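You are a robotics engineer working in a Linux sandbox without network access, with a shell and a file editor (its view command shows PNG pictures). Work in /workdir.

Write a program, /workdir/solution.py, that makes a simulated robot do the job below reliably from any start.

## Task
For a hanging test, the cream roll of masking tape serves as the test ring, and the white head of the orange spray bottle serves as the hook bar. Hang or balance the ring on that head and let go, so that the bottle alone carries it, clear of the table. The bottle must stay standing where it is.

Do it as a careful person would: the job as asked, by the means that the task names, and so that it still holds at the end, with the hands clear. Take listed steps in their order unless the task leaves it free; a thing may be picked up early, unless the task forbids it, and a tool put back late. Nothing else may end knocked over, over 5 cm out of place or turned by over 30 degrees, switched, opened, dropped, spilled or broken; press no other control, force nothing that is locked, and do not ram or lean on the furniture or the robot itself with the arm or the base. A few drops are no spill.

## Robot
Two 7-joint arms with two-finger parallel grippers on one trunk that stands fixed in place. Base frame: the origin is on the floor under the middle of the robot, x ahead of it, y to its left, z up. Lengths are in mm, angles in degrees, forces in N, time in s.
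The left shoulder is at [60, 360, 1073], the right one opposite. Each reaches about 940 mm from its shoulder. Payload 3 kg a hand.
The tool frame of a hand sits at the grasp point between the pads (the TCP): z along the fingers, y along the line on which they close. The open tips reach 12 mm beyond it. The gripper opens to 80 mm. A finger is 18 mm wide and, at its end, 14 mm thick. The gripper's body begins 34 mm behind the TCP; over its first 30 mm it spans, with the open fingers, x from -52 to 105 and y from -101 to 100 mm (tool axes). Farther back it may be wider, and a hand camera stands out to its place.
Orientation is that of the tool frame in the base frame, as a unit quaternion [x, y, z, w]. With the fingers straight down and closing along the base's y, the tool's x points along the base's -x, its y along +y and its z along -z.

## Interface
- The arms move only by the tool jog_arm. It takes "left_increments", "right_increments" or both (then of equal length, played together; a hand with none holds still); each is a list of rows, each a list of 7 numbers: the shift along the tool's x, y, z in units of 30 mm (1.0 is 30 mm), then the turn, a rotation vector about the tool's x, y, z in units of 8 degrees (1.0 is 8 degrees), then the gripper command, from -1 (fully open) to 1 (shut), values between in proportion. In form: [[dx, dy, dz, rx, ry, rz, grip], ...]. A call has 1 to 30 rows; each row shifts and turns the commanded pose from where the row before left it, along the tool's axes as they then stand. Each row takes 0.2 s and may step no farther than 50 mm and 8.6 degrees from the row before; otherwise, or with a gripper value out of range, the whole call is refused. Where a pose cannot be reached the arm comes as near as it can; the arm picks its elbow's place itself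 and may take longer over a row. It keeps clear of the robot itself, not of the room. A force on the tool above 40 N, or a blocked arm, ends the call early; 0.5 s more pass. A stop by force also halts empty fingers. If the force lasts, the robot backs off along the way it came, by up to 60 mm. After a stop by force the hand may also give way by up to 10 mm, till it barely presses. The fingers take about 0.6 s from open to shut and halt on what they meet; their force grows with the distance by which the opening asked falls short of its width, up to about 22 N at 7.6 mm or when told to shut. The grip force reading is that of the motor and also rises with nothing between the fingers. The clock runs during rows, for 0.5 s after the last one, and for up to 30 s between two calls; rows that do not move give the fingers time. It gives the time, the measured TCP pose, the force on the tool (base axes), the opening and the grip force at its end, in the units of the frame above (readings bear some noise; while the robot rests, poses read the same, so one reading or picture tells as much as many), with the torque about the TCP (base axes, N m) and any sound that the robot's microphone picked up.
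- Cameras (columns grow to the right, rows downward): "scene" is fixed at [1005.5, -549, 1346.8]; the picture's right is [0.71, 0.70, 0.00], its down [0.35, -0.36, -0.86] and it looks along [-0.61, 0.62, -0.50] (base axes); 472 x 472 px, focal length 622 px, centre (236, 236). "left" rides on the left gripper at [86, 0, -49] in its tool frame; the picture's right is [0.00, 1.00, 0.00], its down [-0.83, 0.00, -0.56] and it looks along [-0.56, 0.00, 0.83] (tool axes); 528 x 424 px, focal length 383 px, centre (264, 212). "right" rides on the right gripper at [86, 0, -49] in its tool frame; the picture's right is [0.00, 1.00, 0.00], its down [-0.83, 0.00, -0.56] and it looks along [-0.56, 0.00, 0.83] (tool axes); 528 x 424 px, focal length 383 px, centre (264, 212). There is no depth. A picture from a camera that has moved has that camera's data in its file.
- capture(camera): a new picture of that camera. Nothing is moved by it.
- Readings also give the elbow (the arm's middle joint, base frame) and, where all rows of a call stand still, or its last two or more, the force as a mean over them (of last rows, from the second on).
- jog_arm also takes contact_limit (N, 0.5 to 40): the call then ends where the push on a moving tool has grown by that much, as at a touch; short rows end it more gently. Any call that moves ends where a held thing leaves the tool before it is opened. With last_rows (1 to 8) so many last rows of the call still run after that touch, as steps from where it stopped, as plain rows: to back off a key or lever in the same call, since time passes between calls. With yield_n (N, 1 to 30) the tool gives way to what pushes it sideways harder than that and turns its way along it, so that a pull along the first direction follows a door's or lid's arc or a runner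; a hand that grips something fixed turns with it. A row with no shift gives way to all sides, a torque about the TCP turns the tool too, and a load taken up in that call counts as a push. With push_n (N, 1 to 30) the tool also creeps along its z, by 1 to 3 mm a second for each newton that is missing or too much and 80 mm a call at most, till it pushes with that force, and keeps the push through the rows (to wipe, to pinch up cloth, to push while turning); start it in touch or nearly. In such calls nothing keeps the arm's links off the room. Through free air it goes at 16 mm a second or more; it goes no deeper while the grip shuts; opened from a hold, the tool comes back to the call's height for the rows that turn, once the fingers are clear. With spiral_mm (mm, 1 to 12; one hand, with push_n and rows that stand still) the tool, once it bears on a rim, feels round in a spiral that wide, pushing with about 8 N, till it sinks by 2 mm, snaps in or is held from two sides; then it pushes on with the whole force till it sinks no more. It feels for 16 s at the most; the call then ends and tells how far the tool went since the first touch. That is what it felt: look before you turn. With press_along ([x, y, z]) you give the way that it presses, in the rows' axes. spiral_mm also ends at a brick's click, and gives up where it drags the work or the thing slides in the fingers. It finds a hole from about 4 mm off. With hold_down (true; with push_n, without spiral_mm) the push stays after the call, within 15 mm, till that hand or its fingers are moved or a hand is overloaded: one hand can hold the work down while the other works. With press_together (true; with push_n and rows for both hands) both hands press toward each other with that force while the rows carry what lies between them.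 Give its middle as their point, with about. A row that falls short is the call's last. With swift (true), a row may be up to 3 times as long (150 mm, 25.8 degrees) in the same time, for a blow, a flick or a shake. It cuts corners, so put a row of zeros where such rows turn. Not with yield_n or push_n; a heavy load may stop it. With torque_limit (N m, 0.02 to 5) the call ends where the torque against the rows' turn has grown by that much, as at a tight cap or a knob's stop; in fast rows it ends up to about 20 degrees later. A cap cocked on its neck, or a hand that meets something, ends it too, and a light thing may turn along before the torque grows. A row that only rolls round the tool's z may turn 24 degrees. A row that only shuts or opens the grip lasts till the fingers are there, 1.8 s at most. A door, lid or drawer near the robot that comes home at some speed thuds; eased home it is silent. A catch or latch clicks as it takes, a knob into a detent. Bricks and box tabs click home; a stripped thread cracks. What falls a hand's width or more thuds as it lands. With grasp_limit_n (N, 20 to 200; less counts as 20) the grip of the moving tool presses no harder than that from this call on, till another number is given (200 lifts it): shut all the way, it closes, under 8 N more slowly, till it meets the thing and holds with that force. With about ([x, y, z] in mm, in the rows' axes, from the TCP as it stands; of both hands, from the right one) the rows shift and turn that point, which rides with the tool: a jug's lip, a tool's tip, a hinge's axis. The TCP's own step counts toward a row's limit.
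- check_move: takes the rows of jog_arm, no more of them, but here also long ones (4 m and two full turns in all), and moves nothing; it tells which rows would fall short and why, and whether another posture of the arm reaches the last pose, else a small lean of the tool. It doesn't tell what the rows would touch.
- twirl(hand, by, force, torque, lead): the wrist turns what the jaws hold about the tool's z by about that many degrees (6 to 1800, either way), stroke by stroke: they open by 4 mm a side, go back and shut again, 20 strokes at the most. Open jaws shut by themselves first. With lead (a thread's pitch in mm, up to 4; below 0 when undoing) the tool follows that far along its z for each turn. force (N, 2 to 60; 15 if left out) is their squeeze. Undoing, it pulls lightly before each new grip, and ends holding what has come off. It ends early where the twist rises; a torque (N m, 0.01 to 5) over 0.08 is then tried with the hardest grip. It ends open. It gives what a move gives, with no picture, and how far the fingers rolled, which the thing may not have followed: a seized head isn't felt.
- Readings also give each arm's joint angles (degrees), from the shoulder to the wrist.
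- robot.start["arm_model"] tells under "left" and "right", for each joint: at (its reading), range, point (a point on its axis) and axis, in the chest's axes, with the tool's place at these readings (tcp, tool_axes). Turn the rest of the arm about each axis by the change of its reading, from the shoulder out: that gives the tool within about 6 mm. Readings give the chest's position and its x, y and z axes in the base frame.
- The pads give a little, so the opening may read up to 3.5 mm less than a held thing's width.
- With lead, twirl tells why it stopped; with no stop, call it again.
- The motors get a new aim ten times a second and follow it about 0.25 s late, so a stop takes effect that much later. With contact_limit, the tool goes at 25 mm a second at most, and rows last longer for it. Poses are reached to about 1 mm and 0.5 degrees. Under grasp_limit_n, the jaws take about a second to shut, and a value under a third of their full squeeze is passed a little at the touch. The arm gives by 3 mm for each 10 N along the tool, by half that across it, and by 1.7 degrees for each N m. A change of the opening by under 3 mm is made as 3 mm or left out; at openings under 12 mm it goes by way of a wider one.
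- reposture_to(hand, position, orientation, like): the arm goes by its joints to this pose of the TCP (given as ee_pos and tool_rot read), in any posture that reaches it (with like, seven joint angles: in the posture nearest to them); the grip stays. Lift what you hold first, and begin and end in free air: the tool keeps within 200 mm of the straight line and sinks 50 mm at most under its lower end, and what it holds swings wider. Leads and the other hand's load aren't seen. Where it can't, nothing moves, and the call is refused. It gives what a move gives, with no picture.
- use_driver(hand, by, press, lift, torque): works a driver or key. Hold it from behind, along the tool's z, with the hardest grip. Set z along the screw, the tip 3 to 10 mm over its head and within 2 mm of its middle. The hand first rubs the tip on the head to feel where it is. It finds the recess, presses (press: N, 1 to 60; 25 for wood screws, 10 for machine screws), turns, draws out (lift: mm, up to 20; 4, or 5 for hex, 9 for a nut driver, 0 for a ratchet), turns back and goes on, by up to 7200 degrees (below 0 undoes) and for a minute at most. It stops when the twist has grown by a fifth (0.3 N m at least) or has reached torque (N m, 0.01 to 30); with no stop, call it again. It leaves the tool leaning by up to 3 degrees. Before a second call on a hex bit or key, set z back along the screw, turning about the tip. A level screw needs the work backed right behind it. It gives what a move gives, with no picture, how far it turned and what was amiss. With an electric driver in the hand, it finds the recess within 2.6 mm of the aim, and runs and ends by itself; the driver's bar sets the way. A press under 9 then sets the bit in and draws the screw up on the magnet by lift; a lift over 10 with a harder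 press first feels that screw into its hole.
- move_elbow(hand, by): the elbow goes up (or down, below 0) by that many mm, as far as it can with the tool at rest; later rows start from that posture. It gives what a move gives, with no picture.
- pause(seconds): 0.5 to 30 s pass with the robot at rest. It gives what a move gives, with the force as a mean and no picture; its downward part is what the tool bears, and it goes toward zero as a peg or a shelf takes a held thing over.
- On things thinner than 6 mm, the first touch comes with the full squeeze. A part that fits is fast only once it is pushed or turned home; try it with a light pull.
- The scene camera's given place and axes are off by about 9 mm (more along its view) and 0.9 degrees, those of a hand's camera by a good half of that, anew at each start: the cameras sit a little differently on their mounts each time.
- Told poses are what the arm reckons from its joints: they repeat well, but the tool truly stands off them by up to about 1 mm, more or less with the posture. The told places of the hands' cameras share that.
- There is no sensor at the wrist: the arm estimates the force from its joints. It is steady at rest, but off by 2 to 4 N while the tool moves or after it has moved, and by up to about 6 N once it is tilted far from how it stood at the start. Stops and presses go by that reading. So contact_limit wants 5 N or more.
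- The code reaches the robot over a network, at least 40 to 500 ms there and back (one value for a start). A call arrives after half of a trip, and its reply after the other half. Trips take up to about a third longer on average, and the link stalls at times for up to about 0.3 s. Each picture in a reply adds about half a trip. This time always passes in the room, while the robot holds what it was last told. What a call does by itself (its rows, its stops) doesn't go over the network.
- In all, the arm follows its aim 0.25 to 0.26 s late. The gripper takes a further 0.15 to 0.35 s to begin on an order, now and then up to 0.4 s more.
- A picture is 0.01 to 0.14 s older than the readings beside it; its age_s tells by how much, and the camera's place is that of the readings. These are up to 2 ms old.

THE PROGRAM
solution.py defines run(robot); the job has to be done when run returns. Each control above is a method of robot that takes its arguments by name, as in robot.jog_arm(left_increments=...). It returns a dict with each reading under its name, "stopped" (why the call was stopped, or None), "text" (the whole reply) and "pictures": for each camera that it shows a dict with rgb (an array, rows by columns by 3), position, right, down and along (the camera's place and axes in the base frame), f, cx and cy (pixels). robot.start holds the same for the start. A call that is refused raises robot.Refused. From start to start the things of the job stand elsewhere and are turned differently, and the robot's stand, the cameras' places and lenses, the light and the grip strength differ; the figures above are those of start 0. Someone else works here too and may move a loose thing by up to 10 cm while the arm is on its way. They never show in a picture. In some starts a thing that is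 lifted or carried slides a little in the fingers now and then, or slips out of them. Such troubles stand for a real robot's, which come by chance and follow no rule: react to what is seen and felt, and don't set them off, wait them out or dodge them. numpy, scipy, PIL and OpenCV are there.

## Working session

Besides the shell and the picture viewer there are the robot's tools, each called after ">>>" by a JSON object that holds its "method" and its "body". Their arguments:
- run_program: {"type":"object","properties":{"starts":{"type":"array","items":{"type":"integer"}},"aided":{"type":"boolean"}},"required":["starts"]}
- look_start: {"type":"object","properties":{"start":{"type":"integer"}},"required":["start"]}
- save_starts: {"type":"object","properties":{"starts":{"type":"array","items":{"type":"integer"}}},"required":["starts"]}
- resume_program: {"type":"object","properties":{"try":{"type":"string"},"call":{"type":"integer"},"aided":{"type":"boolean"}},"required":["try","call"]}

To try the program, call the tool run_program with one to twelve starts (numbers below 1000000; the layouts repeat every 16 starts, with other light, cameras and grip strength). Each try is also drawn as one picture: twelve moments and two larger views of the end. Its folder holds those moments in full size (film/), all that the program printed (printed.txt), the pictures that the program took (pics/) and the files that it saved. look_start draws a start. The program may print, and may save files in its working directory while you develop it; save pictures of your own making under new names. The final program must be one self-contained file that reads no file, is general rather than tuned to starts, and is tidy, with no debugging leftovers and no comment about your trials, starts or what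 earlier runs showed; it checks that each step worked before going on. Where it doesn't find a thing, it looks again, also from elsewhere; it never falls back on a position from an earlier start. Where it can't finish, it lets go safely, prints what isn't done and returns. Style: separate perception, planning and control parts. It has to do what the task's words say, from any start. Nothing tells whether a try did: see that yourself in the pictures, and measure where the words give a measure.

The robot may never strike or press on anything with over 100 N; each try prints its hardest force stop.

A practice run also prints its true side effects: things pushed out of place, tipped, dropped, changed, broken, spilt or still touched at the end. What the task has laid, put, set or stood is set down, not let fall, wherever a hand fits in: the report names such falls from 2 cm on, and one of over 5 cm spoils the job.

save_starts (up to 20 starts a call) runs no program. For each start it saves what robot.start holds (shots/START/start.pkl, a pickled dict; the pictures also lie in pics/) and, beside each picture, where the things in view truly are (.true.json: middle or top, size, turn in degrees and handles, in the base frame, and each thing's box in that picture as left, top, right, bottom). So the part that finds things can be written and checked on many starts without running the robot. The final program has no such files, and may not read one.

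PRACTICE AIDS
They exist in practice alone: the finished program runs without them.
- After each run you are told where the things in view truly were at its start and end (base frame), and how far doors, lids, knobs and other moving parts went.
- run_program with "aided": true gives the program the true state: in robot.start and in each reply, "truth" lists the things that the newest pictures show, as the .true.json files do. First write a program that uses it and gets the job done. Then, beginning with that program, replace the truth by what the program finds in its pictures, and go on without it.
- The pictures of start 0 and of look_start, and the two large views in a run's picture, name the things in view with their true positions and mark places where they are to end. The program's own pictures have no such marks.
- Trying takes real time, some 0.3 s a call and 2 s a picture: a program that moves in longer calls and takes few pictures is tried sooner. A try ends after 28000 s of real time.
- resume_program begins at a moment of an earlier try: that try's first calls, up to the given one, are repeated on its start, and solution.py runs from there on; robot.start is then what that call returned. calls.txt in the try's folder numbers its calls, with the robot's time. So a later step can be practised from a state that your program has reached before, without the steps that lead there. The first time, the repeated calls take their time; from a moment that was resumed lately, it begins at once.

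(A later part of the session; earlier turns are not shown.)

```bash
cd /workdir && sed -n 1,460p solution.py
```

```text
"""Balance the roll of masking tape on the head of the spray bottle.

One hand takes the roll by its wall and lays it level across the head, so that
it bridges from the back of the head to the nozzle. The camera of the other
hand sees roll and bottle in one picture and guides the last millimetres.

Lengths are in mm, angles in degrees, poses in the robot's base frame.
"""
import itertools
from collections import Counter
from contextlib import suppress
from dataclasses import dataclass, field
from functools import cached_property, partial

import cv2
import numpy as np
from scipy.spatial import ConvexHull
from scipy.spatial.distance import cdist
from scipy.spatial.transform import Rotation

HANDS = ("left", "right")
UP = np.array([0.0, 0.0, 1.0])
LEVEL = 1.0 - UP

# The roll. Its frame sits in its middle, with z along its axis.
RING_OUTER, RING_INNER, RING_HEIGHT = 56.0, 38.0, 25.0
RING_WALL = RING_OUTER - RING_INNER

# The bottle. Its frame sits under its neck on the table, with x toward the nozzle.
BOTTLE_HEIGHT = 226.0
SEAT = np.array([14.0, 0.0, 223.5 + RING_HEIGHT / 2])  # middle of the balanced roll


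# ---------------------------------------------------------------- geometry

def unit(vector):
    return np.asarray(vector, float) / np.linalg.norm(vector, axis=-1, keepdims=True)


def heading(angle):
    """Level unit vector at this angle from the x axis."""
    return np.array([np.cos(np.radians(angle)), np.sin(np.radians(angle)), 0.0])


def level_toward(origin, target):
    return unit((target - origin) * LEVEL)


def azimuth(vector):
    return float(np.degrees(np.arctan2(vector[1], vector[0])))


def angle_between(a, b):
    return float(np.degrees(np.arccos(np.clip(unit(a) @ unit(b), -1.0, 1.0))))


def turn(vector):
    """Rotation matrix of a rotation vector in degrees."""
    return Rotation.from_rotvec(vector, degrees=True).as_matrix()


def turn_onto(a, b):
    """The smallest rotation that takes direction a to direction b."""
    return Rotation.align_vectors([b], [a])[0].as_matrix()


@dataclass(frozen=True, eq=False)
class Pose:
    position: np.ndarray
    axes: np.ndarray = field(default_factory=lambda: np.eye(3))

    def __matmul__(self, other):
        return Pose(self.place(other.position), self.axes @ other.axes)

    def place(self, points):
        """Points given in this frame, in the base frame."""
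        return np.asarray(points) @ self.axes.T + self.position

    def local(self, points):
        """Points given in the base frame, in this frame."""
        return (np.asarray(points) - self.position) @ self.axes

    def inverse(self):
        return Pose(self.local(np.zeros(3)), self.axes.T)

    def shifted(self, by):
        return Pose(self.position + by, self.axes)

    def turn_to(self, other):
        """Rotation vector in degrees, in this frame's axes, that leads to the other's axes."""
        return Rotation.from_matrix(self.axes.T @ other.axes).as_rotvec(degrees=True)

    @property
    def yaw(self):
        return azimuth(self.axes[:, 0])


# ---------------------------------------------------------------- perception

# A picture is read as three tones: brightness, yellowness and redness. These
# weights turn the change of the tones across an edge into about 1 or more.
OUT_OF_ORANGE = np.array([0.0, 0.0, -5.0])
OUT_OF_CREAM = np.array([0.0, -11.0, 0.0])
INTO_SHADE = np.array([-7.0, 0.0, 0.0])


class Solid:
    """A convex body round the given points."""

    def __init__(self, points):
        hull = ConvexHull(points)
        self.corners = hull.points[hull.vertices]
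        self.faces = np.unique(hull.equations.round(5), axis=0)

    def entry(self, eye, points):
        """Where the rays from `eye` to the points enter, as shares of their length; infinite for a miss."""
        closing = (points - eye) @ self.faces[:, :3].T
        shares = -(self.faces[:, :3] @ eye + self.faces[:, 3]) / np.where(closing == 0.0, 1e-9, closing)
        enter = np.where(closing < 0.0, shares, 0.0).max(axis=1)
        leave = np.where(closing >= 0.0, shares, np.inf).min(axis=1)
        return np.where(enter < leave, enter, np.inf)

    def silhouette(self, view, pose):
        """Points on the outline, about 3 px apart, and the way that it runs there: clockwise."""
        pixels = view.project(pose.place(self.corners))
        order = cv2.convexHull(pixels.astype(np.float32), returnPoints=False)[:, 0]
        order = np.r_[order, order[0]]
        reached = np.r_[0.0, np.cumsum(np.linalg.norm(np.diff(pixels[order], axis=0), axis=1))]
        stops = np.linspace(0.0, reached[-1], int(np.clip(reached[-1] / 3.0, 8, 200)), endpoint=False)
        pieces = np.searchsorted(reached, stops, side="right") - 1
        ways = np.diff(self.corners[order], axis=0)[pieces]
        shares = (stops - reached[pieces]) / np.diff(reached)[pieces]
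        return self.corners[order[pieces]] + shares[:, None] * ways, unit(ways)


def box(xs, ys, zs):
    return Solid(list(itertools.product(xs, ys, zs)))


def prism(profile, half_width):
    """A solid of constant width with this (x, z) profile."""
    return Solid([(x, y, z) for x, z in profile for y in (-half_width, half_width)])


def loft(*sections):
    """An upright solid through ovals (z, half length, half width); longer ones are squarer."""
    spokes = np.array([heading(angle) for angle in range(0, 360, 8)])
    return Solid(np.vstack([np.sign(spokes) * np.abs(spokes) ** (b / a) ** 0.5 * [a, b, 0.0] + z * UP
                            for z, a, b in sections]))


RING_HULL = loft((-RING_HEIGHT / 2, RING_OUTER, RING_OUTER), (RING_HEIGHT / 2, RING_OUTER, RING_OUTER))
PALE, AMBER, ORANGE = range(3)  # in the order of their redness
BOTTLE_PARTS = (
    (ORANGE, loft((0, 35, 20.5), (8, 40.4, 25.5), (75, 40.4, 25.5),
                  (88, 38.2, 24), (107, 28.5, 20), (135, 15, 14.7))),                      # body
    (ORANGE, loft((130, 13, 13), (166, 13, 13))),                                         # neck
    (AMBER, loft((164.5, 16, 16), (182, 16, 16))),                                        # cap
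    (AMBER, loft((180, 10.6, 10.6), (198, 10.6, 10.6))),                                  # stem
    (AMBER, box((42, 57), (-7.6, 7.6), (208, 222.8))),                                    # nozzle
    (AMBER, prism([(30.6, 204), (39.3, 204), (46.2, 175), (39.4, 175)], 6.8)),            # trigger
    (AMBER, prism([(39.4, 176), (46.2, 176), (43, 157.7), (38.7, 157.7)], 6.8)),          # its tip
    (PALE, prism([(43, 225), (43, 204), (5, 194.7), (-16, 192.5), (-24, 222)], 12.0)),    # head
    (PALE, prism([(-16, 192.5), (-36, 181), (-40, 186), (-32, 216), (-24, 222)], 12.0)),  # its tail
)
SEAM = np.linspace([-18.0, 0.0, 223.7], [40.0, 0.0, 226.9], 24)  # dark line along the top of the head


def hand_screens(tool, gap, with_palm=True):
    """The (solid, pose) pairs with which a hand blocks a camera's view."""
    solids = [box((-11, 11), (side * (gap / 2 - 2), side * (gap / 2 + 26)), (-34, 14)) for side in (-1, 1)]
    if with_palm:
        solids += [box((-34, 34), (-103, 103), (-200, -34)), box((62, 107), (-22, 22), (-70, -20))]
    return [(solid, tool) for solid in solids]


class View:
    """One picture with its camera, and the screens that are known to stand in the way."""

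    def __init__(self, picture, screens=()):
        axes = np.column_stack([picture["right"], picture["down"], picture["along"]])
        self.camera = Pose(np.array(picture["position"], float), Rotation.from_matrix(axes).as_matrix())
        self.focal, self.centre = picture["f"], np.array([picture["cx"], picture["cy"]]) - 0.5
        self.size = np.array(picture["rgb"].shape[1::-1])
        smooth = cv2.GaussianBlur(picture["rgb"].astype(np.float32), (0, 0), 0.7)
        red, green, blue = np.log(smooth + 8.0).transpose(2, 0, 1)
        self.tones = np.dstack([(red + green + blue) / 3, (red + green) / 2 - blue, red - green])
        self.screens = list(screens)

    @cached_property
    def grey(self):
        """The tones of the table: of the brighter half of the picture it is the least coloured part."""
        bright = self.tones[self.tones[..., 0] > np.median(self.tones[..., 0])]
        return np.median(bright[bright[:, 1] < np.percentile(bright[:, 1], 30)], axis=0)

    def project(self, points):
        local = self.camera.local(points)
        return self.centre + self.focal * local[..., :2] / np.maximum(local[..., 2:], 1.0)

    def ray(self, pixels):
        """Directions through these pixels, scaled to a depth of 1."""
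        flat = (np.asarray(pixels) - self.centre) / self.focal
        return flat @ self.camera.axes[:, :2].T + self.camera.axes[:, 2]

    def apart(self, point, other):
        """How many pixels apart two points show."""
        return np.linalg.norm(self.project(point) - self.project(other))

    def shows(self, points, screens=()):
        """Which points lie in the picture with nothing known in front of them."""
        pixels = self.project(points)
        seen = np.all((pixels > 2) & (pixels < self.size - 3), axis=1)
        for solid, pose in [*self.screens, *screens]:
            seen &= solid.entry(pose.local(self.camera.position), pose.local(points)) > 1.0
        return seen

    def sample(self, pixels):
        """The tones at an array of pixels."""
        flat = pixels.reshape(len(pixels), -1, 2).astype(np.float32)
        tones = cv2.remap(self.tones, flat, None, cv2.INTER_LINEAR, borderMode=cv2.BORDER_REPLICATE)
        return tones.reshape(*pixels.shape[:-1], 3)

    def steps(self, pixels, normals, weights, width):
        """How strongly each edge shows at each of its trial pixels (edges x trials x 2)."""
        across = width * normals[:, None]
        return np.einsum("ntc,nc->nt", self.sample(pixels + across) - self.sample(pixels - across), weights)


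def ring_edges(view, pose):
    """The roll's edges as (points, ways, tone weights) in its frame; an edge is crossed to its left."""
    eye = pose.local(view.camera.position)
    top = np.sign(eye[2]) * RING_HEIGHT / 2 * UP
    spokes = np.array([heading(angle) for angle in range(0, 360, 4)])
    clockwise = np.cross(spokes, unit(top))

    def through_hole(points, level):
        crossing = eye + (points - eye) * (level[2] - eye[2]) / (points[:, 2:] - eye[2])
        return np.linalg.norm(crossing[:, :2], axis=1) < RING_INNER - 2.0

    upper, lower = RING_INNER * spokes + top, RING_INNER * spokes - top
    near, far = spokes @ eye > RING_OUTER + 20.0, spokes @ eye < RING_INNER - 20.0
    return [(*RING_HULL.silhouette(view, pose), OUT_OF_CREAM),
            ((RING_OUTER * spokes + top)[near], clockwise[near], INTO_SHADE),
            (upper[far], -clockwise[far], INTO_SHADE / 2),
            (upper[through_hole(upper, -top)], -clockwise[through_hole(upper, -top)], OUT_OF_CREAM),
            (lower[through_hole(lower, top)], -clockwise[through_hole(lower, top)], OUT_OF_CREAM / 2)]


def bottle_edges(view, pose):
    """The bottle's edges: where its colours meet each other or the room, and both sides of the head's seam."""
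    eye = pose.local(view.camera.position)
    colours = np.array([colour for colour, _ in BOTTLE_PARTS])
    outlines = [part.silhouette(view, pose) for _, part in BOTTLE_PARTS]
    points, ways = (np.vstack(items) for items in zip(*outlines))
    owners = np.repeat(np.arange(len(outlines)), [len(outline[0]) for outline in outlines])
    entries = np.array([part.entry(eye, points) for _, part in BOTTLE_PARTS])
    entries[owners, np.arange(len(owners))] = np.inf
    behind = np.where(np.isfinite(entries.min(axis=0)), colours[entries.argmin(axis=0)], PALE)
    contrast = np.sign(colours[owners] - behind) * (entries.min(axis=0) > 0.999)
    edges = [(points[contrast == sign], ways[contrast == sign], sign * OUT_OF_ORANGE) for sign in (-1, 1)]
    half_width = np.linalg.norm(eye - SEAM[0]) / view.focal
    if half_width < 1.2 and eye[2] > SEAM[0, 2] + 50.0:
        for side in (-1, 1):
            ways = np.tile(side * unit(SEAM[-1] - SEAM[0]), (len(SEAM), 1))
            edges.append((SEAM - [0.0, side * half_width, 0.0], ways, INTO_SHADE))
    return edges


@dataclass(frozen=True, eq=False)
class Fit:
    """A thing's pose as one picture shows it."""
    pose: Pose
    view: View
    found: np.ndarray  # points of its edges (own frame) that the picture bears out
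    missed: int        # how many others should have shown

    @property
    def support(self):
        return len(self.found) / max(1, len(self.found) + self.missed)

    @property
    def vagueness(self):
        """Grows with the camera's distance and shrinks with the edges found."""
        return np.sum((self.pose.position - self.view.camera.position) ** 2) / len(self.found)


def visible_edges(view, edges_of, pose, screens):
    """Points (own frame), pixels, normals in the picture and tone weights of the edges in sight."""
    edges = edges_of(view, pose)
    points, ways = (np.vstack([edge[item] for edge in edges]) for item in (0, 1))
    weights = np.vstack([np.tile(edge[2], (len(edge[0]), 1)) for edge in edges])
    seen = view.shows(pose.place(points), screens)
    pixels = view.project(pose.place(points[seen]))
    ahead = view.project(pose.place(points[seen] + 0.1 * ways[seen])) - pixels
    return points[seen], pixels, unit(ahead[:, ::-1] * [1, -1] + 1e-9), weights[seen]


def fit_edges(view, edges_of, guess, spread, reach, screens=()):
    """Fit a thing's edges to the picture, starting up to `reach` mm across the view from `guess`.

    `spread` is how far the guess may be off: along x, y, z and in turns about them.
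    """
    def moved(change):
        return Pose(guess.position + change[:3], turn(change[3:]) @ guess.axes)

    points, pixels, normals, weights = visible_edges(view, edges_of, guess, screens)
    if len(points) < 20:
        return Fit(guess, view, points[:0], len(points))
    scale = view.camera.local(guess.place(points.mean(axis=0)))[2] / view.focal
    ticks = np.arange(-np.ceil(reach / scale / 2), np.ceil(reach / scale / 2) + 1) * 2.0
    shifts = np.array(list(itertools.product(ticks, ticks)))
    votes = np.clip(view.steps(pixels[:, None] + shifts, normals, weights, 2.5), -0.3, 1.0).sum(axis=0)
    change = np.r_[view.camera.axes[:, :2] @ shifts[np.argmax(votes)] * scale, np.zeros(3)]

    prior = np.diag(np.asarray(spread, float) ** -2)
    for window in (6.0, 5.0, 4.0, 3.0, 2.5, 2.5):
        points, pixels, normals, weights = visible_edges(view, edges_of, moved(change), screens)
        if len(points) < 20:
            return Fit(guess, view, points[:0], len(points))
        offsets, strengths = locate_steps(view, pixels, normals, weights, window)
        slopes = np.column_stack([np.sum((view.project(moved(change + nudge).place(points)) - pixels) * normals, axis=1)
                                  for nudge in 0.01 * np.eye(6)]) / 0.01
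        step = np.zeros(6)
        for tolerance in window * np.array([0.6, 0.4, 0.3, 0.3]):
            trust = np.clip(strengths, 0.0, 1.0) ** 2 / (1.0 + ((offsets - slopes @ step) / tolerance) ** 2) ** 2
            step = np.linalg.solve(slopes.T @ (trust[:, None] * slopes) + prior,
                                   slopes.T @ (trust * offsets) - prior @ change)
        change = change + step
    found = (strengths > 0.5) & (np.abs(offsets - slopes @ step) < 1.3)
    return Fit(moved(change), view, points[found], int(np.sum(~found)))


def locate_steps(view, pixels, normals, weights, window):
    """For each edge pixel, how far along its normal the picture's step lies, and how strong it is."""
    offsets = np.arange(-window, window + 0.01, 0.25)
    trials = pixels[:, None] + offsets[:, None] * normals[:, None]
    along = normals[:, None, ::-1] * [1, -1]
    steps = np.mean([view.steps(trials + side * along, normals, weights, 1.25) for side in (-1, 0, 1)], axis=0)
    peaks = np.zeros_like(steps)
    peaks[:, 1:-1] = steps[:, 1:-1] * (steps[:, 1:-1] >= np.maximum(steps[:, :-2], steps[:, 2:]))
    best = np.argmax(np.minimum(peaks, 1.0) + 0.1 * peaks - 0.3 * np.abs(offsets) / window, axis=1)
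    return offsets[best], peaks[np.arange(len(best)), best]


def orange_patches(view):
    """The picture's orange mask, and (centre, area) of its largest patches."""
    _, yellowness, redness = np.moveaxis(view.tones - view.grey, 2, 0)
    orange = ((redness > 0.3) & (yellowness > 0.7 * redness)).astype(np.uint8)
    closed = cv2.morphologyEx(orange, cv2.MORPH_CLOSE, np.ones((7, 7)))
    count, labels, stats, centres = cv2.connectedComponentsWithStats(closed)
    areas, vivid = stats[:, cv2.CC_STAT_AREA], np.bincount(labels[(redness > 0.5) & (orange > 0)], minlength=count)
    largest = [index for index in np.argsort(-vivid)[:2] if index and vivid[index] > max(250, vivid.max() / 3)]
    return labels > 0, [(centres[index], areas[index]) for index in largest]


def orange_stamp(view, pose):
    """The bottle's orange parts drawn at half size, and the pixel where the drawing begins."""
    eye = pose.local(view.camera.position)
    parts = sorted(BOTTLE_PARTS, key=lambda part: -np.linalg.norm(part[1].corners.mean(axis=0) - eye))
    outlines = [view.project(pose.place(part.corners)) / 2 for _, part in parts]
    low, high = np.floor(np.vstack(outlines).min(axis=0)), np.ceil(np.vstack(outlines).max(axis=0))
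    stamp = np.zeros(np.minimum(high - low + 1, view.size).astype(int)[::-1], np.float32)
    for (colour, _), outline in zip(parts, outlines):
        polygon = cv2.convexHull((16 * (outline - low)).astype(np.int32))
        cv2.fillConvexPoly(stamp, polygon, float(colour != PALE), shift=4)
    return stamp, low


def bottle_guesses(view):
    """For each heading, the upright pose that covers a patch of orange best; the better ones first."""
    mask, patches = orange_patches(view)
    gains = np.where(mask, 1.0, -0.5).astype(np.float32)[::2, ::2]
    guesses = []
    for (centre, area), yaw in itertools.product(patches, range(0, 360, 15)):
        matches = []
        for depth in view.focal * np.sqrt(6500.0 / area) * np.geomspace(0.45, 1.3, 18):
            pose = Pose(view.camera.position + depth * view.ray(centre) - 80.0 * UP, turn(yaw * UP))
            stamp, corner = orange_stamp(view, pose)
            slack = max(stamp.shape) // 4
            size = (stamp.shape[1] + 2 * slack, stamp.shape[0] + 2 * slack)
            cutout = cv2.warpAffine(gains, np.c_[np.eye(2), slack - corner], size)
            _, score, _, place = cv2.minMaxLoc(cv2.matchTemplate(cutout, stamp, cv2.TM_CCORR))
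            matched = centre + 2.0 * (np.array(place) - slack)
            matches.append((score, pose.shifted(depth * (view.ray(matched) - view.ray(centre)))))
        guesses.append(max(matches, key=lambda match: match[0]))
    return [pose for _, pose in sorted(guesses, key=lambda guess: -guess[0])]


def find_bottle(view):
    """The best fit of a standing bottle in the picture, or None."""
    fits = [fit_edges(view, bottle_edges, guess, (60, 60, 60, 0.6, 0.6, 20), 8.0) for guess in bottle_guesses(view)[:8]]
    return max((fit for fit in fits if fit.support > 0.6 and len(fit.found) > 30),
               key=lambda fit: len(fit.found) - fit.missed, default=None)


def shows_head(fit):
    """Whether a fit of the bottle rests on its head too, which tells its two ends apart."""
    return np.sum((fit.found[:, 0] > 28.0) & (fit.found[:, 2] > 150.0)) >= 8


def bottle_screens(bottle):
    return [(part, bottle) for _, part in BOTTLE_PARTS]


def is_cream(view, pixels):
    brightness, yellowness, _ = np.moveaxis(view.sample(pixels) - view.grey, -1, 0)
    return (yellowness > 0.08) & (yellowness < 0.42) & (brightness > -0.9)


def cream_share(view, ring):
    """How much of what should show of the roll at this pose is cream; for views too close for a fit."""
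    points = ring.place([radius * heading(angle) + height * UP for angle in range(0, 360, 4)
                         for radius, height in ((RING_OUTER - 8.0, RING_HEIGHT / 2), (RING_OUTER - 8.0, 0.0))])
    points = points[view.shows(points)]
    return is_cream(view, view.project(points)).mean() if len(points) else 0.0


def fit_ring(view, guess, spread, reach, screens=()):
    """A fit of the roll that starts at `guess`, or failing that nearer or farther on the same ray; or None."""
    sight = unit(guess.position - view.camera.position)
    fits = (fit_edges(view, ring_edges, guess.shifted(depth * sight), spread, reach, screens)
            for depth in (0.0, -14.0, 14.0, -28.0, 28.0))
    return next((fit for fit in fits if fit.support > 0.55 and len(fit.found) > 50), None)


def track_ring(view, guess):
    """A fit of the roll close to where it is expected, or None."""
    fit = fit_ring(view, guess, (12, 12, 12, 6, 6, 1), 30.0)
    return fit if fit and np.linalg.norm(fit.pose.position - guess.position) < 45.0 else None


def find_ring(view, bottle):
    """The best fit of the roll lying flat on the table that the bottle stands on, or None."""
    cell = 4.0
    ticks = np.arange(-900.0, 900.0, cell)
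    plane = bottle.position + np.dstack([*np.meshgrid(ticks, ticks), np.full((len(ticks),) * 2, RING_HEIGHT)])
    pixels = view.project(plane)
    cream = is_cream(view, pixels) & np.all((pixels > 0) & (pixels < view.size), axis=2)
    radius = cell * np.hypot(*np.mgrid[-21:22, -21:22])
    face, hole, around = (radius > 41) & (radius < 55), radius < 32, (radius > 64) & (radius < 84)
    pattern = face / face.sum() - 0.5 * hole / hole.sum() - around / around.sum()
    scores = cv2.filter2D(cream.astype(np.float32), -1, pattern)
    peaks = (scores > 0.2) & (scores == cv2.dilate(scores, np.ones((15, 15))))
    fits = [fit_ring(view, Pose(top - RING_HEIGHT / 2 * UP), (30, 30, 8, 1.5, 1.5, 1), 12.0, bottle_screens(bottle))
            for top in plane[peaks][np.argsort(-scores[peaks])[:4]]]
    return max(filter(None, fits), key=lambda fit: len(fit.found), default=None)


def is_bare_table(views, ring, bottle, places):
    """Under which of these places most pictures show free table; the roll itself may lie there."""
    points = places * LEVEL + bottle.position * UP
    votes = np.zeros(len(points))
    for view in views:
        brightness, yellowness, _ = (view.sample(view.project(points)) - view.grey).T
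        is_grey = (np.abs(yellowness) < 0.12) & (brightness > -0.75)
        votes += view.shows(points, bottle_screens(bottle)) * np.where(is_grey, 1.0, -0.6)
    return (votes > 0.0) | (np.linalg.norm((points - ring)[:, :2], axis=1) < RING_OUTER + 35.0)


def track_bottle(view, guess):
```

```bash
cd /workdir && sed -n 460,900p solution.py
```

```text
def track_bottle(view, guess):
    """A close fit of the bottle: near where it is expected, else anywhere in the picture; or None."""
    fit = fit_edges(view, bottle_edges, guess, (20, 20, 8, 0.6, 0.6, 6), 35.0)
    fit = fit_edges(view, bottle_edges, fit.pose, (20, 20, 8, 0.3, 0.3, 6), 2.0)
    if fit.support < 0.7 or not shows_head(fit):
        fit = find_bottle(view)
    return fit if fit and shows_head(fit) else None


def bottle_is_still(view, bottle, ring):
    """Whether the part of the bottle that the roll leaves in sight stands where `bottle` has it."""
    fit = fit_edges(view, bottle_edges, bottle, (5, 5, 0.3, 0.1, 0.1, 0.3), 6.0, [(RING_HULL, ring)])
    return fit.support > 0.45 and np.linalg.norm(fit.pose.position - bottle.position) < 2.5


def upright(pose):
    return Pose(pose.position, turn(pose.yaw * UP))


def seat_offset(fit, bottle, height):
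    """The roll's middle, from its seat and in the bottle's axes, when it is known to be `height` above it.

    One picture tells directions far better than distances, so the roll is put at that height on its ray.
    """
    eye, middle = bottle.local([fit.view.camera.position, fit.pose.position]) - SEAT
    return eye + (middle - eye) * (height - eye[2]) / (middle[2] - eye[2])


# ---------------------------------------------------------------- planning

GRASP_RADIUS = (RING_OUTER + RING_INNER) / 2
GRASP_HEIGHT = 7.0  # of the TCP over the roll's middle: the tips stay above its underside
GRASP_LEANS = (0, -10, 10, -20, 20)  # about the closing line; above 0 the camera rises
SIDES = range(0, 360, 15)
EDGE_COST = 2.0     # of a hold from which the roll would fall off the table
EASY_CARRY = 2.5    # a dearer carry is worth drawing the roll nearer first
RETRY_COST = 0.3    # added each time that a hold is used, so that a bad one is not repeated for ever
STANDOFF = 115.0    # from here the grasping hand's camera sees all of the roll
HOVER = 25.0        # over the seat, before the roll is lined up

CAMERA = Pose(np.array([86.0, 0.0, -49.0]),
              np.column_stack([[0.0, 1.0, 0.0], unit([-0.827, 0.0, -0.562]), unit([-0.562, 0.0, 0.827])]))


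def box_points(xs, ys, zs, spacing=26.0):
    """Points spread over the faces of a box."""
    ticks = [np.linspace(low, high, int(np.ceil((high - low) / spacing)) + 1) for low, high in (xs, ys, zs)]
    points = np.array(list(itertools.product(*ticks)))
    return points[np.any((points == points.min(0)) | (points == points.max(0)), axis=1)]


PALM = np.vstack([box_points((-32, 32), (-101, 101), (-150, -34)),
                  box_points((-52, 105), (-26, 26), (-105, -34)),
                  box_points((-45, 45), (-45, 45), (-190, -100), 45.0)])


def finger_points(gap):
    half = gap / 2 + 14.0
    return box_points((-9, 9), (-half, half), (-34, 12))


def ring_points():
    rim = np.array([RING_OUTER * heading(angle) for angle in range(0, 360, 20)])
    return np.vstack([rim + side * RING_HEIGHT / 2 * UP for side in (-1, 1)])


def bottle_distance(points, bottle):
    """Each point's distance to a hull round the bottle."""
    x, y, z = np.moveaxis(bottle.local(points), -1, 0)
    beside = np.hypot(x - np.clip(x, -17.0, np.interp(z, [110.0, 150.0], [17.0, 33.0])), y) - 27.0
    above = z - BOTTLE_HEIGHT
    return np.hypot(np.maximum(beside, 0.0), np.maximum(above, 0.0)) + np.minimum(np.maximum(beside, above), 0.0)


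def room_clearance(points, bottle, radii=0.0):
    """The least distance from these points, or spheres, to the table and to the bottle."""
    over_table, off_bottle = points[..., 2] - bottle.position[2], bottle_distance(points, bottle)
    return np.array([np.min(over_table - radii), np.min(off_bottle - radii)])


def nearness_cost(room):
    """Cost of passing the bottle with this much room."""
    return np.where(room < 18.0, np.inf, np.maximum(0.0, 1.0 - room / 60.0))


class Kinematics:
    """Forward and inverse kinematics of one arm, for many postures at once."""

    LIMIT_MARGIN = 4.0
    LEAST_ELBOW = 34.0  # the arm is stretched at about 27
    REST = np.array([10.0, 20.0, 0.0, 100.0, 0.0, 60.0, 0.0])
    LINK_RADII = np.repeat([70.0, 55.0], [10, 5])

    def __init__(self, start, hand):
        model = start["arm_model"][hand]
        chest = Pose(np.array(start["chest position"]), np.array(start["chest axes"]).T)
        self.at = np.array(model["at"])
        self.points = chest.place(model["point"])
        self.axes = unit(np.array(model["axis"]) @ chest.axes.T)
        tool_axes = Rotation.from_matrix(np.array(model["tool_axes"]).T).as_matrix()
        self.tool = chest @ Pose(np.array(model["tcp"]), tool_axes)
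        self.low, self.high = (np.array(model["range"]) + [self.LIMIT_MARGIN, -self.LIMIT_MARGIN]).T
        self.low[3] = max(self.low[3], self.LEAST_ELBOW)
        self.shoulder = self.points[0]

    def forward(self, joints):
        """For rows of joint angles: TCP positions, tool axes, and each joint's point and axis."""
        spin, shift = np.tile(np.eye(3), (len(joints), 1, 1)), np.zeros((len(joints), 3))
        points, axes = [], []
        for angle, point, axis in zip((joints - self.at).T, self.points, self.axes):
            points.append(spin @ point + shift)
            axes.append(spin @ axis)
            spin = spin @ turn(angle[:, None] * axis)
            shift = points[-1] - spin @ point
        return spin @ self.tool.position + shift, spin @ self.tool.axes, np.stack(points, 1), np.stack(axes, 1)

    def solve(self, poses):
        """Elbow-up joint angles for each pose, and which poses are well within reach."""
        positions, frames = np.array([p.position for p in poses]), np.array([p.axes for p in poses])
        joints = np.tile(self.REST, (len(poses), 1))
        lever = 200.0
        for step in range(45):
            position, frame, points, axes = self.forward(joints)
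            twist = Rotation.from_matrix(frames @ frame.transpose(0, 2, 1)).as_rotvec()
            if step == 0:
                joints[:, 6] += np.degrees(np.sum(twist * axes[:, 6], axis=1))
                continue
            error = np.hstack([positions - position, lever * twist])
            jacobian = np.dstack([np.cross(axes, position[:, None] - points), lever * axes])
            pull = np.radians(self.REST - joints) * [0, 0, 0.3, 0, 0.1, 0, 0] * (step < 30)
            wanted = error - np.einsum("nji,nj->ni", jacobian, pull)
            damped = jacobian.transpose(0, 2, 1) @ jacobian + 200.0 * np.eye(6)
            change = np.degrees(pull + (jacobian @ np.linalg.solve(damped, wanted[..., None]))[..., 0])
            joints += change / np.maximum(1.0, np.abs(change).max(axis=1, keepdims=True) / 15.0)
            joints[:, :6] = np.clip(joints[:, :6], self.low[:6], self.high[:6])
        middle = (self.low[6] + self.high[6]) / 2
        joints[:, 6] = (joints[:, 6] - middle + 180.0) % 360.0 - 180.0 + middle
        reached = np.linalg.norm(error, axis=1) < 0.5
        return joints, reached & (joints[:, 6] > self.low[6]) & (joints[:, 6] < self.high[6])

    def effort(self, poses, bottle):
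        """Cost of reaching each pose: it grows as joints near their limits and links near the bottle."""
        joints, reached = self.solve(poses)
        room = np.minimum(joints - self.low, self.high - joints)
        near_limit = np.sum(2.0 * np.maximum(0.0, 1.0 - room / 30.0) ** 2, axis=1)
        unusual = np.sum(((joints - self.REST) / 150.0) ** 2 * [1, 0, 2, 0, 2, 1, 0.4], axis=1)
        near_bottle = nearness_cost(np.min(bottle_distance(self.links(joints), bottle) - self.LINK_RADII, axis=1))
        return np.where(reached, near_limit + unusual + near_bottle, np.inf)

    def links(self, joints):
        """For rows of joint angles, the centres of the spheres that cover the arm down to its flange."""
        _, _, points, axes = self.forward(joints)
        shoulder, elbow, wrist = points[:, 1], points[:, 3], points[:, 5]
        flange = wrist + 88.0 * unit(np.cross(axes[:, 6], np.cross(points[:, 6] - wrist, axes[:, 6])))
        return np.stack([*np.linspace(shoulder, elbow, 5)[:-1], *np.linspace(elbow, wrist, 6),
                         *(np.linspace(elbow, wrist, 6)[3:] + 75.0 * axes[:, 5]),
                         flange - 30.0 * axes[:, 6], flange + 50.0 * axes[:, 6]], axis=1)

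    def outline(self, joints):
        """Spheres (centres, radii) that cover the arm and its hand in one posture."""
        posture = np.array([joints], float)
        position, frame, _, _ = (item[0] for item in self.forward(posture))
        hand = Pose(position, frame).place(np.vstack([PALM, finger_points(80.0)]))
        return np.vstack([self.links(posture)[0], hand]), np.r_[self.LINK_RADII, np.full(len(hand), 5.0)]


def arm_clearance(one, other):
    """Distance between two sets of spheres."""
    return np.min(cdist(one[0], other[0]) - one[1][:, None] - other[1])


def leaning_pose(position, closing, lean):
    """Fingers down, closing along the azimuth `closing`, then leant about that line."""
    upright = np.column_stack([np.cross(heading(closing), -UP), heading(closing), -UP])
    return Pose(position, upright @ turn([0.0, lean, 0.0]))


@dataclass(frozen=True)
class Grasp:
    """A hold on the roll's wall, with one finger inside and one outside."""
    flipped: bool  # whether the tool's y points to the roll's middle
    lean: float

    def tool_pose(self, middle, side):
        """The tool's pose for a level roll at `middle`, held at the azimuth `side` of its wall."""
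        position = middle + GRASP_RADIUS * heading(side) + GRASP_HEIGHT * UP
        return leaning_pose(position, side + 180.0 * self.flipped, self.lean)


@dataclass(frozen=True)
class Hook:
    """Shut fingers set into the roll's hole, or on top of its near wall where the hole is out of reach."""
    inset: float  # from the roll's middle toward the shoulder
    facing: float
    lean: float

    @property
    def on_wall(self):
        return self.inset > RING_INNER - 10.0

    def tool_pose(self, middle, shoulder):
        """The tool's pose with the tips halfway down the hole, or touching the wall's top."""
        pose = leaning_pose(middle + self.inset * level_toward(middle, shoulder), self.facing, self.lean)
        tips = middle[2] + self.on_wall * RING_HEIGHT / 2
        return pose.shifted((tips - pose.place(finger_points(0.0))[:, 2].min()) * UP)


# Leant farther than 40 degrees, the fingers bear on their smooth sides and slide off the roll.
HOOKS = [Hook(inset, facing, lean)
         for insets, leans in (((8.0, 19.0), (0, -15, 15, 25, 35, 40)), ((33.0, 41.0, 49.0), (39,)))
         for inset, lean, facing in itertools.product(insets, leans, range(0, 360, 20))]


def best_sides(kinematics, bottle, middle, sides, rise, side_cost):
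    """For each grasp, (cost, side) of its best side that is in reach at `middle` and `rise` above it."""
    grasps = [Grasp(flipped, lean) for flipped in (False, True) for lean in GRASP_LEANS]
    options = [(grasp, side, grasp.tool_pose(middle, side)) for grasp in grasps for side in sides]
    poses = [pose for _, _, pose in options]
    effort = kinematics.effort(poses + [pose.shifted(rise * UP) for pose in poses], bottle).reshape(2, -1).mean(axis=0)
    best = {}
    for (grasp, side, pose), cost in zip(options, effort):
        if np.isfinite(cost):
            best[grasp] = min((cost + side_cost(pose, side), side), best.get(grasp, (np.inf, side)))
    return best


def standoff(pose):
    """The pose drawn back along its fingers."""
    return pose.shifted(-STANDOFF * pose.axes[:, 2])


def descent_cost(pose, bottle):
    """Cost of the hand's nearness to the bottle as it comes down to `pose`."""
    hand = pose.place(np.vstack([PALM, finger_points(50.0)]))
    room = room_clearance(np.linspace(hand, hand + standoff(pose).position - pose.position, 3), bottle)[1]
    return float(nearness_cost(room))


def seat_sides(kinematics, bottle):
    """Grasps for the roll on its seat; the fingers belong beside the head, not over it."""
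    def cost(_pose, side):
        return ((abs(side - bottle.yaw) - 90.0) / 40.0) ** 2

    sides = [bottle.yaw + flank + swing for flank in (-90, 90) for swing in range(-40, 41, 10)]
    return best_sides(kinematics, bottle, bottle.place(SEAT), sides, HOVER + 15.0, cost)


@dataclass(frozen=True)
class Carry:
    """How one hand takes the roll from the table to the seat."""
    cost: float
    hand: str
    grasp: Grasp
    pick_side: float
    seat_side: float


def cheapest(plans):
    return min((plan for plan in plans if np.isfinite(plan.cost)), key=lambda plan: plan.cost, default=None)


def bare_shares(is_bare, middle, radii):
    """For each side of `middle`, the share of these distances at which there is free table."""
    places = np.array([middle + radius * heading(side) for side in SIDES for radius in radii])
    return dict(zip(SIDES, is_bare(places).reshape(len(SIDES), -1).mean(axis=1)))


def plan_carry(arms, seats, middle, bottle, is_bare, used):
    """The cheapest grasp that one hand can use both at `middle` and on the seat, or None.

    A roll that falls tips away from the fingers and runs toward their side, so table belongs there.
    """
    run_out = bare_shares(is_bare, middle, (100.0, 125.0, 150.0, 175.0, 200.0))
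    carries = []
    for hand, kinematics in arms.items():
        picks = best_sides(kinematics, bottle, middle, SIDES, STANDOFF,
                           lambda pose, side: descent_cost(pose, bottle) + EDGE_COST * (1.0 - run_out[side]))
        for grasp in picks.keys() & seats[hand].keys():
            (pick_cost, pick_side), (seat_cost, seat_side) = picks[grasp], seats[hand][grasp]
            cost = pick_cost + seat_cost + (grasp.lean / 15.0) ** 2 + RETRY_COST * used[hand, grasp]
            carries.append(Carry(cost, hand, grasp, pick_side, seat_side))
    return cheapest(carries)


@dataclass(frozen=True, eq=False)
class Pull:
    """How one hand draws the roll over the table: from the tool's pose `start`, by `shift`."""
    cost: float
    hand: str
    hook: Hook
    start: Pose
    shift: np.ndarray


def plan_pull(arms, middle, spot, bottle, used):
    """The cheapest way to draw the roll from `middle` to `spot`, or None."""
    rooms = [room_clearance(place + ring_points(), bottle)[1] for place in np.linspace(middle, spot, 12)]
    if min(rooms[1:]) < min(rooms[0], 25.0):
        return None
    end = spot + (RING_INNER - 16.0) * unit(spot - middle)
    pulls = []
    for hand, kinematics in arms.items():
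        starts = [hook.tool_pose(middle, kinematics.shoulder) for hook in HOOKS]
        shifts = [(end - start.position) * LEVEL for start in starts]
        stages = [start.shifted(share * shift) for share in (0.0, 0.5, 1.0) for start, shift in zip(starts, shifts)]
        efforts = kinematics.effort(stages, bottle).reshape(3, -1).max(axis=0)
        for hook, start, shift, effort in zip(HOOKS, starts, shifts, efforts):
            if np.isfinite(effort):
                nearness = max(descent_cost(start.shifted(share * shift), bottle) for share in np.linspace(0, 1, 4))
                cost = effort + nearness + hook.inset / 20.0 + (hook.lean / 40.0) ** 2 + RETRY_COST * used[hand, hook]
                pulls.append(Pull(cost, hand, hook, start, shift))
    return cheapest(pulls)


def plan_fetch(arms, middle, bottle, is_bare, used):
    """A Carry where one hand can do it at ease, else a Pull to a free spot from which one can, else None."""
    def is_free(spot):
        return np.mean(list(bare_shares(is_bare, spot, (25.0, 50.0, 80.0)).values())) > 0.97

    seats = {hand: seat_sides(kinematics, bottle) for hand, kinematics in arms.items()}
    best = plan_carry(arms, seats, middle, bottle, is_bare, used)
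    least = best.cost if best else np.inf
    if least < EASY_CARRY:
        return best
    inward = azimuth(np.mean([kinematics.shoulder for kinematics in arms.values()], axis=0) - middle)
    for swings, distance in itertools.product(((0, 35, -35, 75, -75), (115, -115, 180)), (70.0, 120.0, 180.0, 260.0)):
        for spot in filter(is_free, (middle + distance * heading(inward + swing) for swing in swings)):
            carry = plan_carry(arms, seats, spot, bottle, is_bare, used)
            cost = carry.cost + 1.0 + distance / 200.0 if carry else np.inf
            pull = plan_pull(arms, middle, spot, bottle, used) if cost < least else None
            if pull:
                best, least = pull, cost
        if least < EASY_CARRY + 1.0 + distance / 200.0:
            break
    return best


def camera_pose(target, side, pitch, distance, roll):
    """The tool's pose that has its camera look at `target` from the azimuth `side`, `pitch` above level."""
    along = -(heading(side) * np.cos(np.radians(pitch)) + UP * np.sin(np.radians(pitch)))
    right = heading(side - 90.0)
    axes = np.column_stack([right, np.cross(along, right), along]) @ turn([0.0, 0.0, roll])
    return Pose(target - distance * along, axes) @ CAMERA.inverse()


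def plan_view(kinematics, target, choices, bottle, obstacles):
    """The cheapest clear camera pose. Choices are (cost, side, pitch, distance); None if none fits."""
    hand = np.vstack([PALM, finger_points(80.0)])
    choices = [(cost, camera_pose(target, *view, roll)) for cost, *view in choices for roll in range(-90, 91, 30)]
    costs = np.array([cost for cost, _ in choices]) + kinematics.effort([pose for _, pose in choices], bottle)
    for index in np.argsort(costs)[:np.isfinite(costs).sum()]:
        pose = choices[index][1]
        if min(room_clearance(pose.place(hand), bottle)) > 60.0:
            outline = kinematics.outline(kinematics.solve([pose])[0][0])
            if all(arm_clearance(outline, other) > 45.0 for other in obstacles):
                return pose
    return None


def seat_views(bottle):
    """Views of the seat; those along the head show best how the roll lies across it."""
    return [((swing / 18.0) ** 2 + ((pitch - 47.0) / 12.0) ** 2 + (distance - 270.0) / 80.0 + (end != 0) * 0.5,
             bottle.yaw + end + swing, pitch, distance)
            for end in (0, 180) for swing in (0, -10, 10, -20, 20, -32, 32, -45, 45, -65, 65, -90, 90)
            for pitch in (41.0, 47.0) for distance in (270.0, 320.0, 380.0)]


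def rest_pose(kinematics):
    """Drawn back in front of the shoulder, fingers down."""
    return Pose(kinematics.shoulder + [400.0, 0.0, 90.0], np.diag([-1.0, 1.0, -1.0]))


def aimed_pose(kinematics, target):
    """At the resting place, with the camera turned toward `target`."""
    rest = rest_pose(kinematics)
    sight = target - rest.place(CAMERA.position)
    pitch = angle_between(CAMERA.axes[:, 2], UP) - angle_between(sight, -UP)
    return Pose(rest.position, turn(azimuth(sight) * UP) @ turn([0.0, pitch, 0.0]) @ rest.axes)


def sweep_poses(kinematics):
    """Poses high over the table from which the camera pans across it."""
    rest, inward = rest_pose(kinematics), -np.sign(kinematics.shoulder[1])
    return [Pose(rest.position + [ahead, 0.0, 0.0], turn(inward * swing * UP) @ rest.axes)
            for ahead, swing in ((0.0, 0.0), (0.0, 40.0), (-80.0, 70.0), (0.0, -35.0), (150.0, 20.0))]


def straight_path(start, goal, step):
    """Poses on the straight line from `start` (left out) to `goal`."""
    twist = start.turn_to(goal)
    count = int(max(1, np.ceil(np.linalg.norm(goal.position - start.position) / step),
                    np.ceil(np.linalg.norm(twist) / 7.0)))
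    return [Pose(start.position + share * (goal.position - start.position), start.axes @ turn(share * twist))
            for share in np.linspace(0.0, 1.0, count + 1)[1:]]


def ways_out(kinematics, pose, body, bottle):
    """Runs of postures that lead from `pose` to above the bottle: none, straight up, or first away from it."""
    def raised(pose, margin):
        height = bottle.position[2] + BOTTLE_HEIGHT + margin - pose.place(body)[:, 2].min()
        inward = level_toward(pose.position, kinematics.shoulder)
        return [pose.shifted(max(0.0, height) * UP + back * inward) for back in (0, 20, 50, 100)]

    def first_in_reach(poses):
        solutions, reached = kinematics.solve(poses)
        return list(solutions[reached][:1])

    aside = pose.shifted(60.0 * level_toward(bottle.position, pose.position))
    return [[], first_in_reach(raised(pose, 45.0)), first_in_reach(raised(pose, 110.0)),
            first_in_reach([aside]) + first_in_reach(raised(aside, 45.0))]


def joint_sweep(kinematics, stops):
    """Postures on straight lines through `stops` (the first left out), each at most a jog row from the last."""
    pieces = []
    for first, second in zip(stops, stops[1:]):
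        position, frame, _, _ = kinematics.forward(np.linspace(first, second, 13))
        spin = np.degrees(Rotation.from_matrix(frame[:-1].transpose(0, 2, 1) @ frame[1:]).magnitude())
        count = 12 * max(np.linalg.norm(np.diff(position, axis=0), axis=1).max() / 30.0, spin.max() / 7.0)
        pieces.append(np.linspace(first, second, int(count) + 2)[1:])
    return np.vstack(pieces)


def plan_path(kinematics, joints, start, goal, body, bottle, obstacles):
    """Poses that lead to `goal` with the points `body` (tool frame) clear of the room; None if none do.

    The way goes by the joints, so that it stays in reach.
    """
    def clearances(posture, pose):
        arm = room_clearance(kinematics.links(posture[None]), bottle, kinematics.LINK_RADII)
        return np.r_[room_clearance(pose.place(body), bottle), arm]

    first, (last, rest) = np.array(joints), kinematics.solve([goal, rest_pose(kinematics)])[0]
    needed = np.minimum(30.0, np.minimum(clearances(first, start), clearances(last, goal)) - 4.0)
    early, late = (ways_out(kinematics, pose, body, bottle) for pose in (start, goal))
    pairs = sorted(itertools.product(range(len(early)), range(len(late))), key=max)
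    for between, (out, back) in itertools.product(([], [rest]), pairs):
        postures = joint_sweep(kinematics, [first, *early[out], *between, *late[back][::-1], last])
        poses = [Pose(*pair) for pair in zip(*kinematics.forward(postures)[:2])]
        if (all(np.all(clearances(*stage) >= needed) for stage in zip(postures, poses))
                and all(arm_clearance(kinematics.outline(posture), other) > 20.0
```

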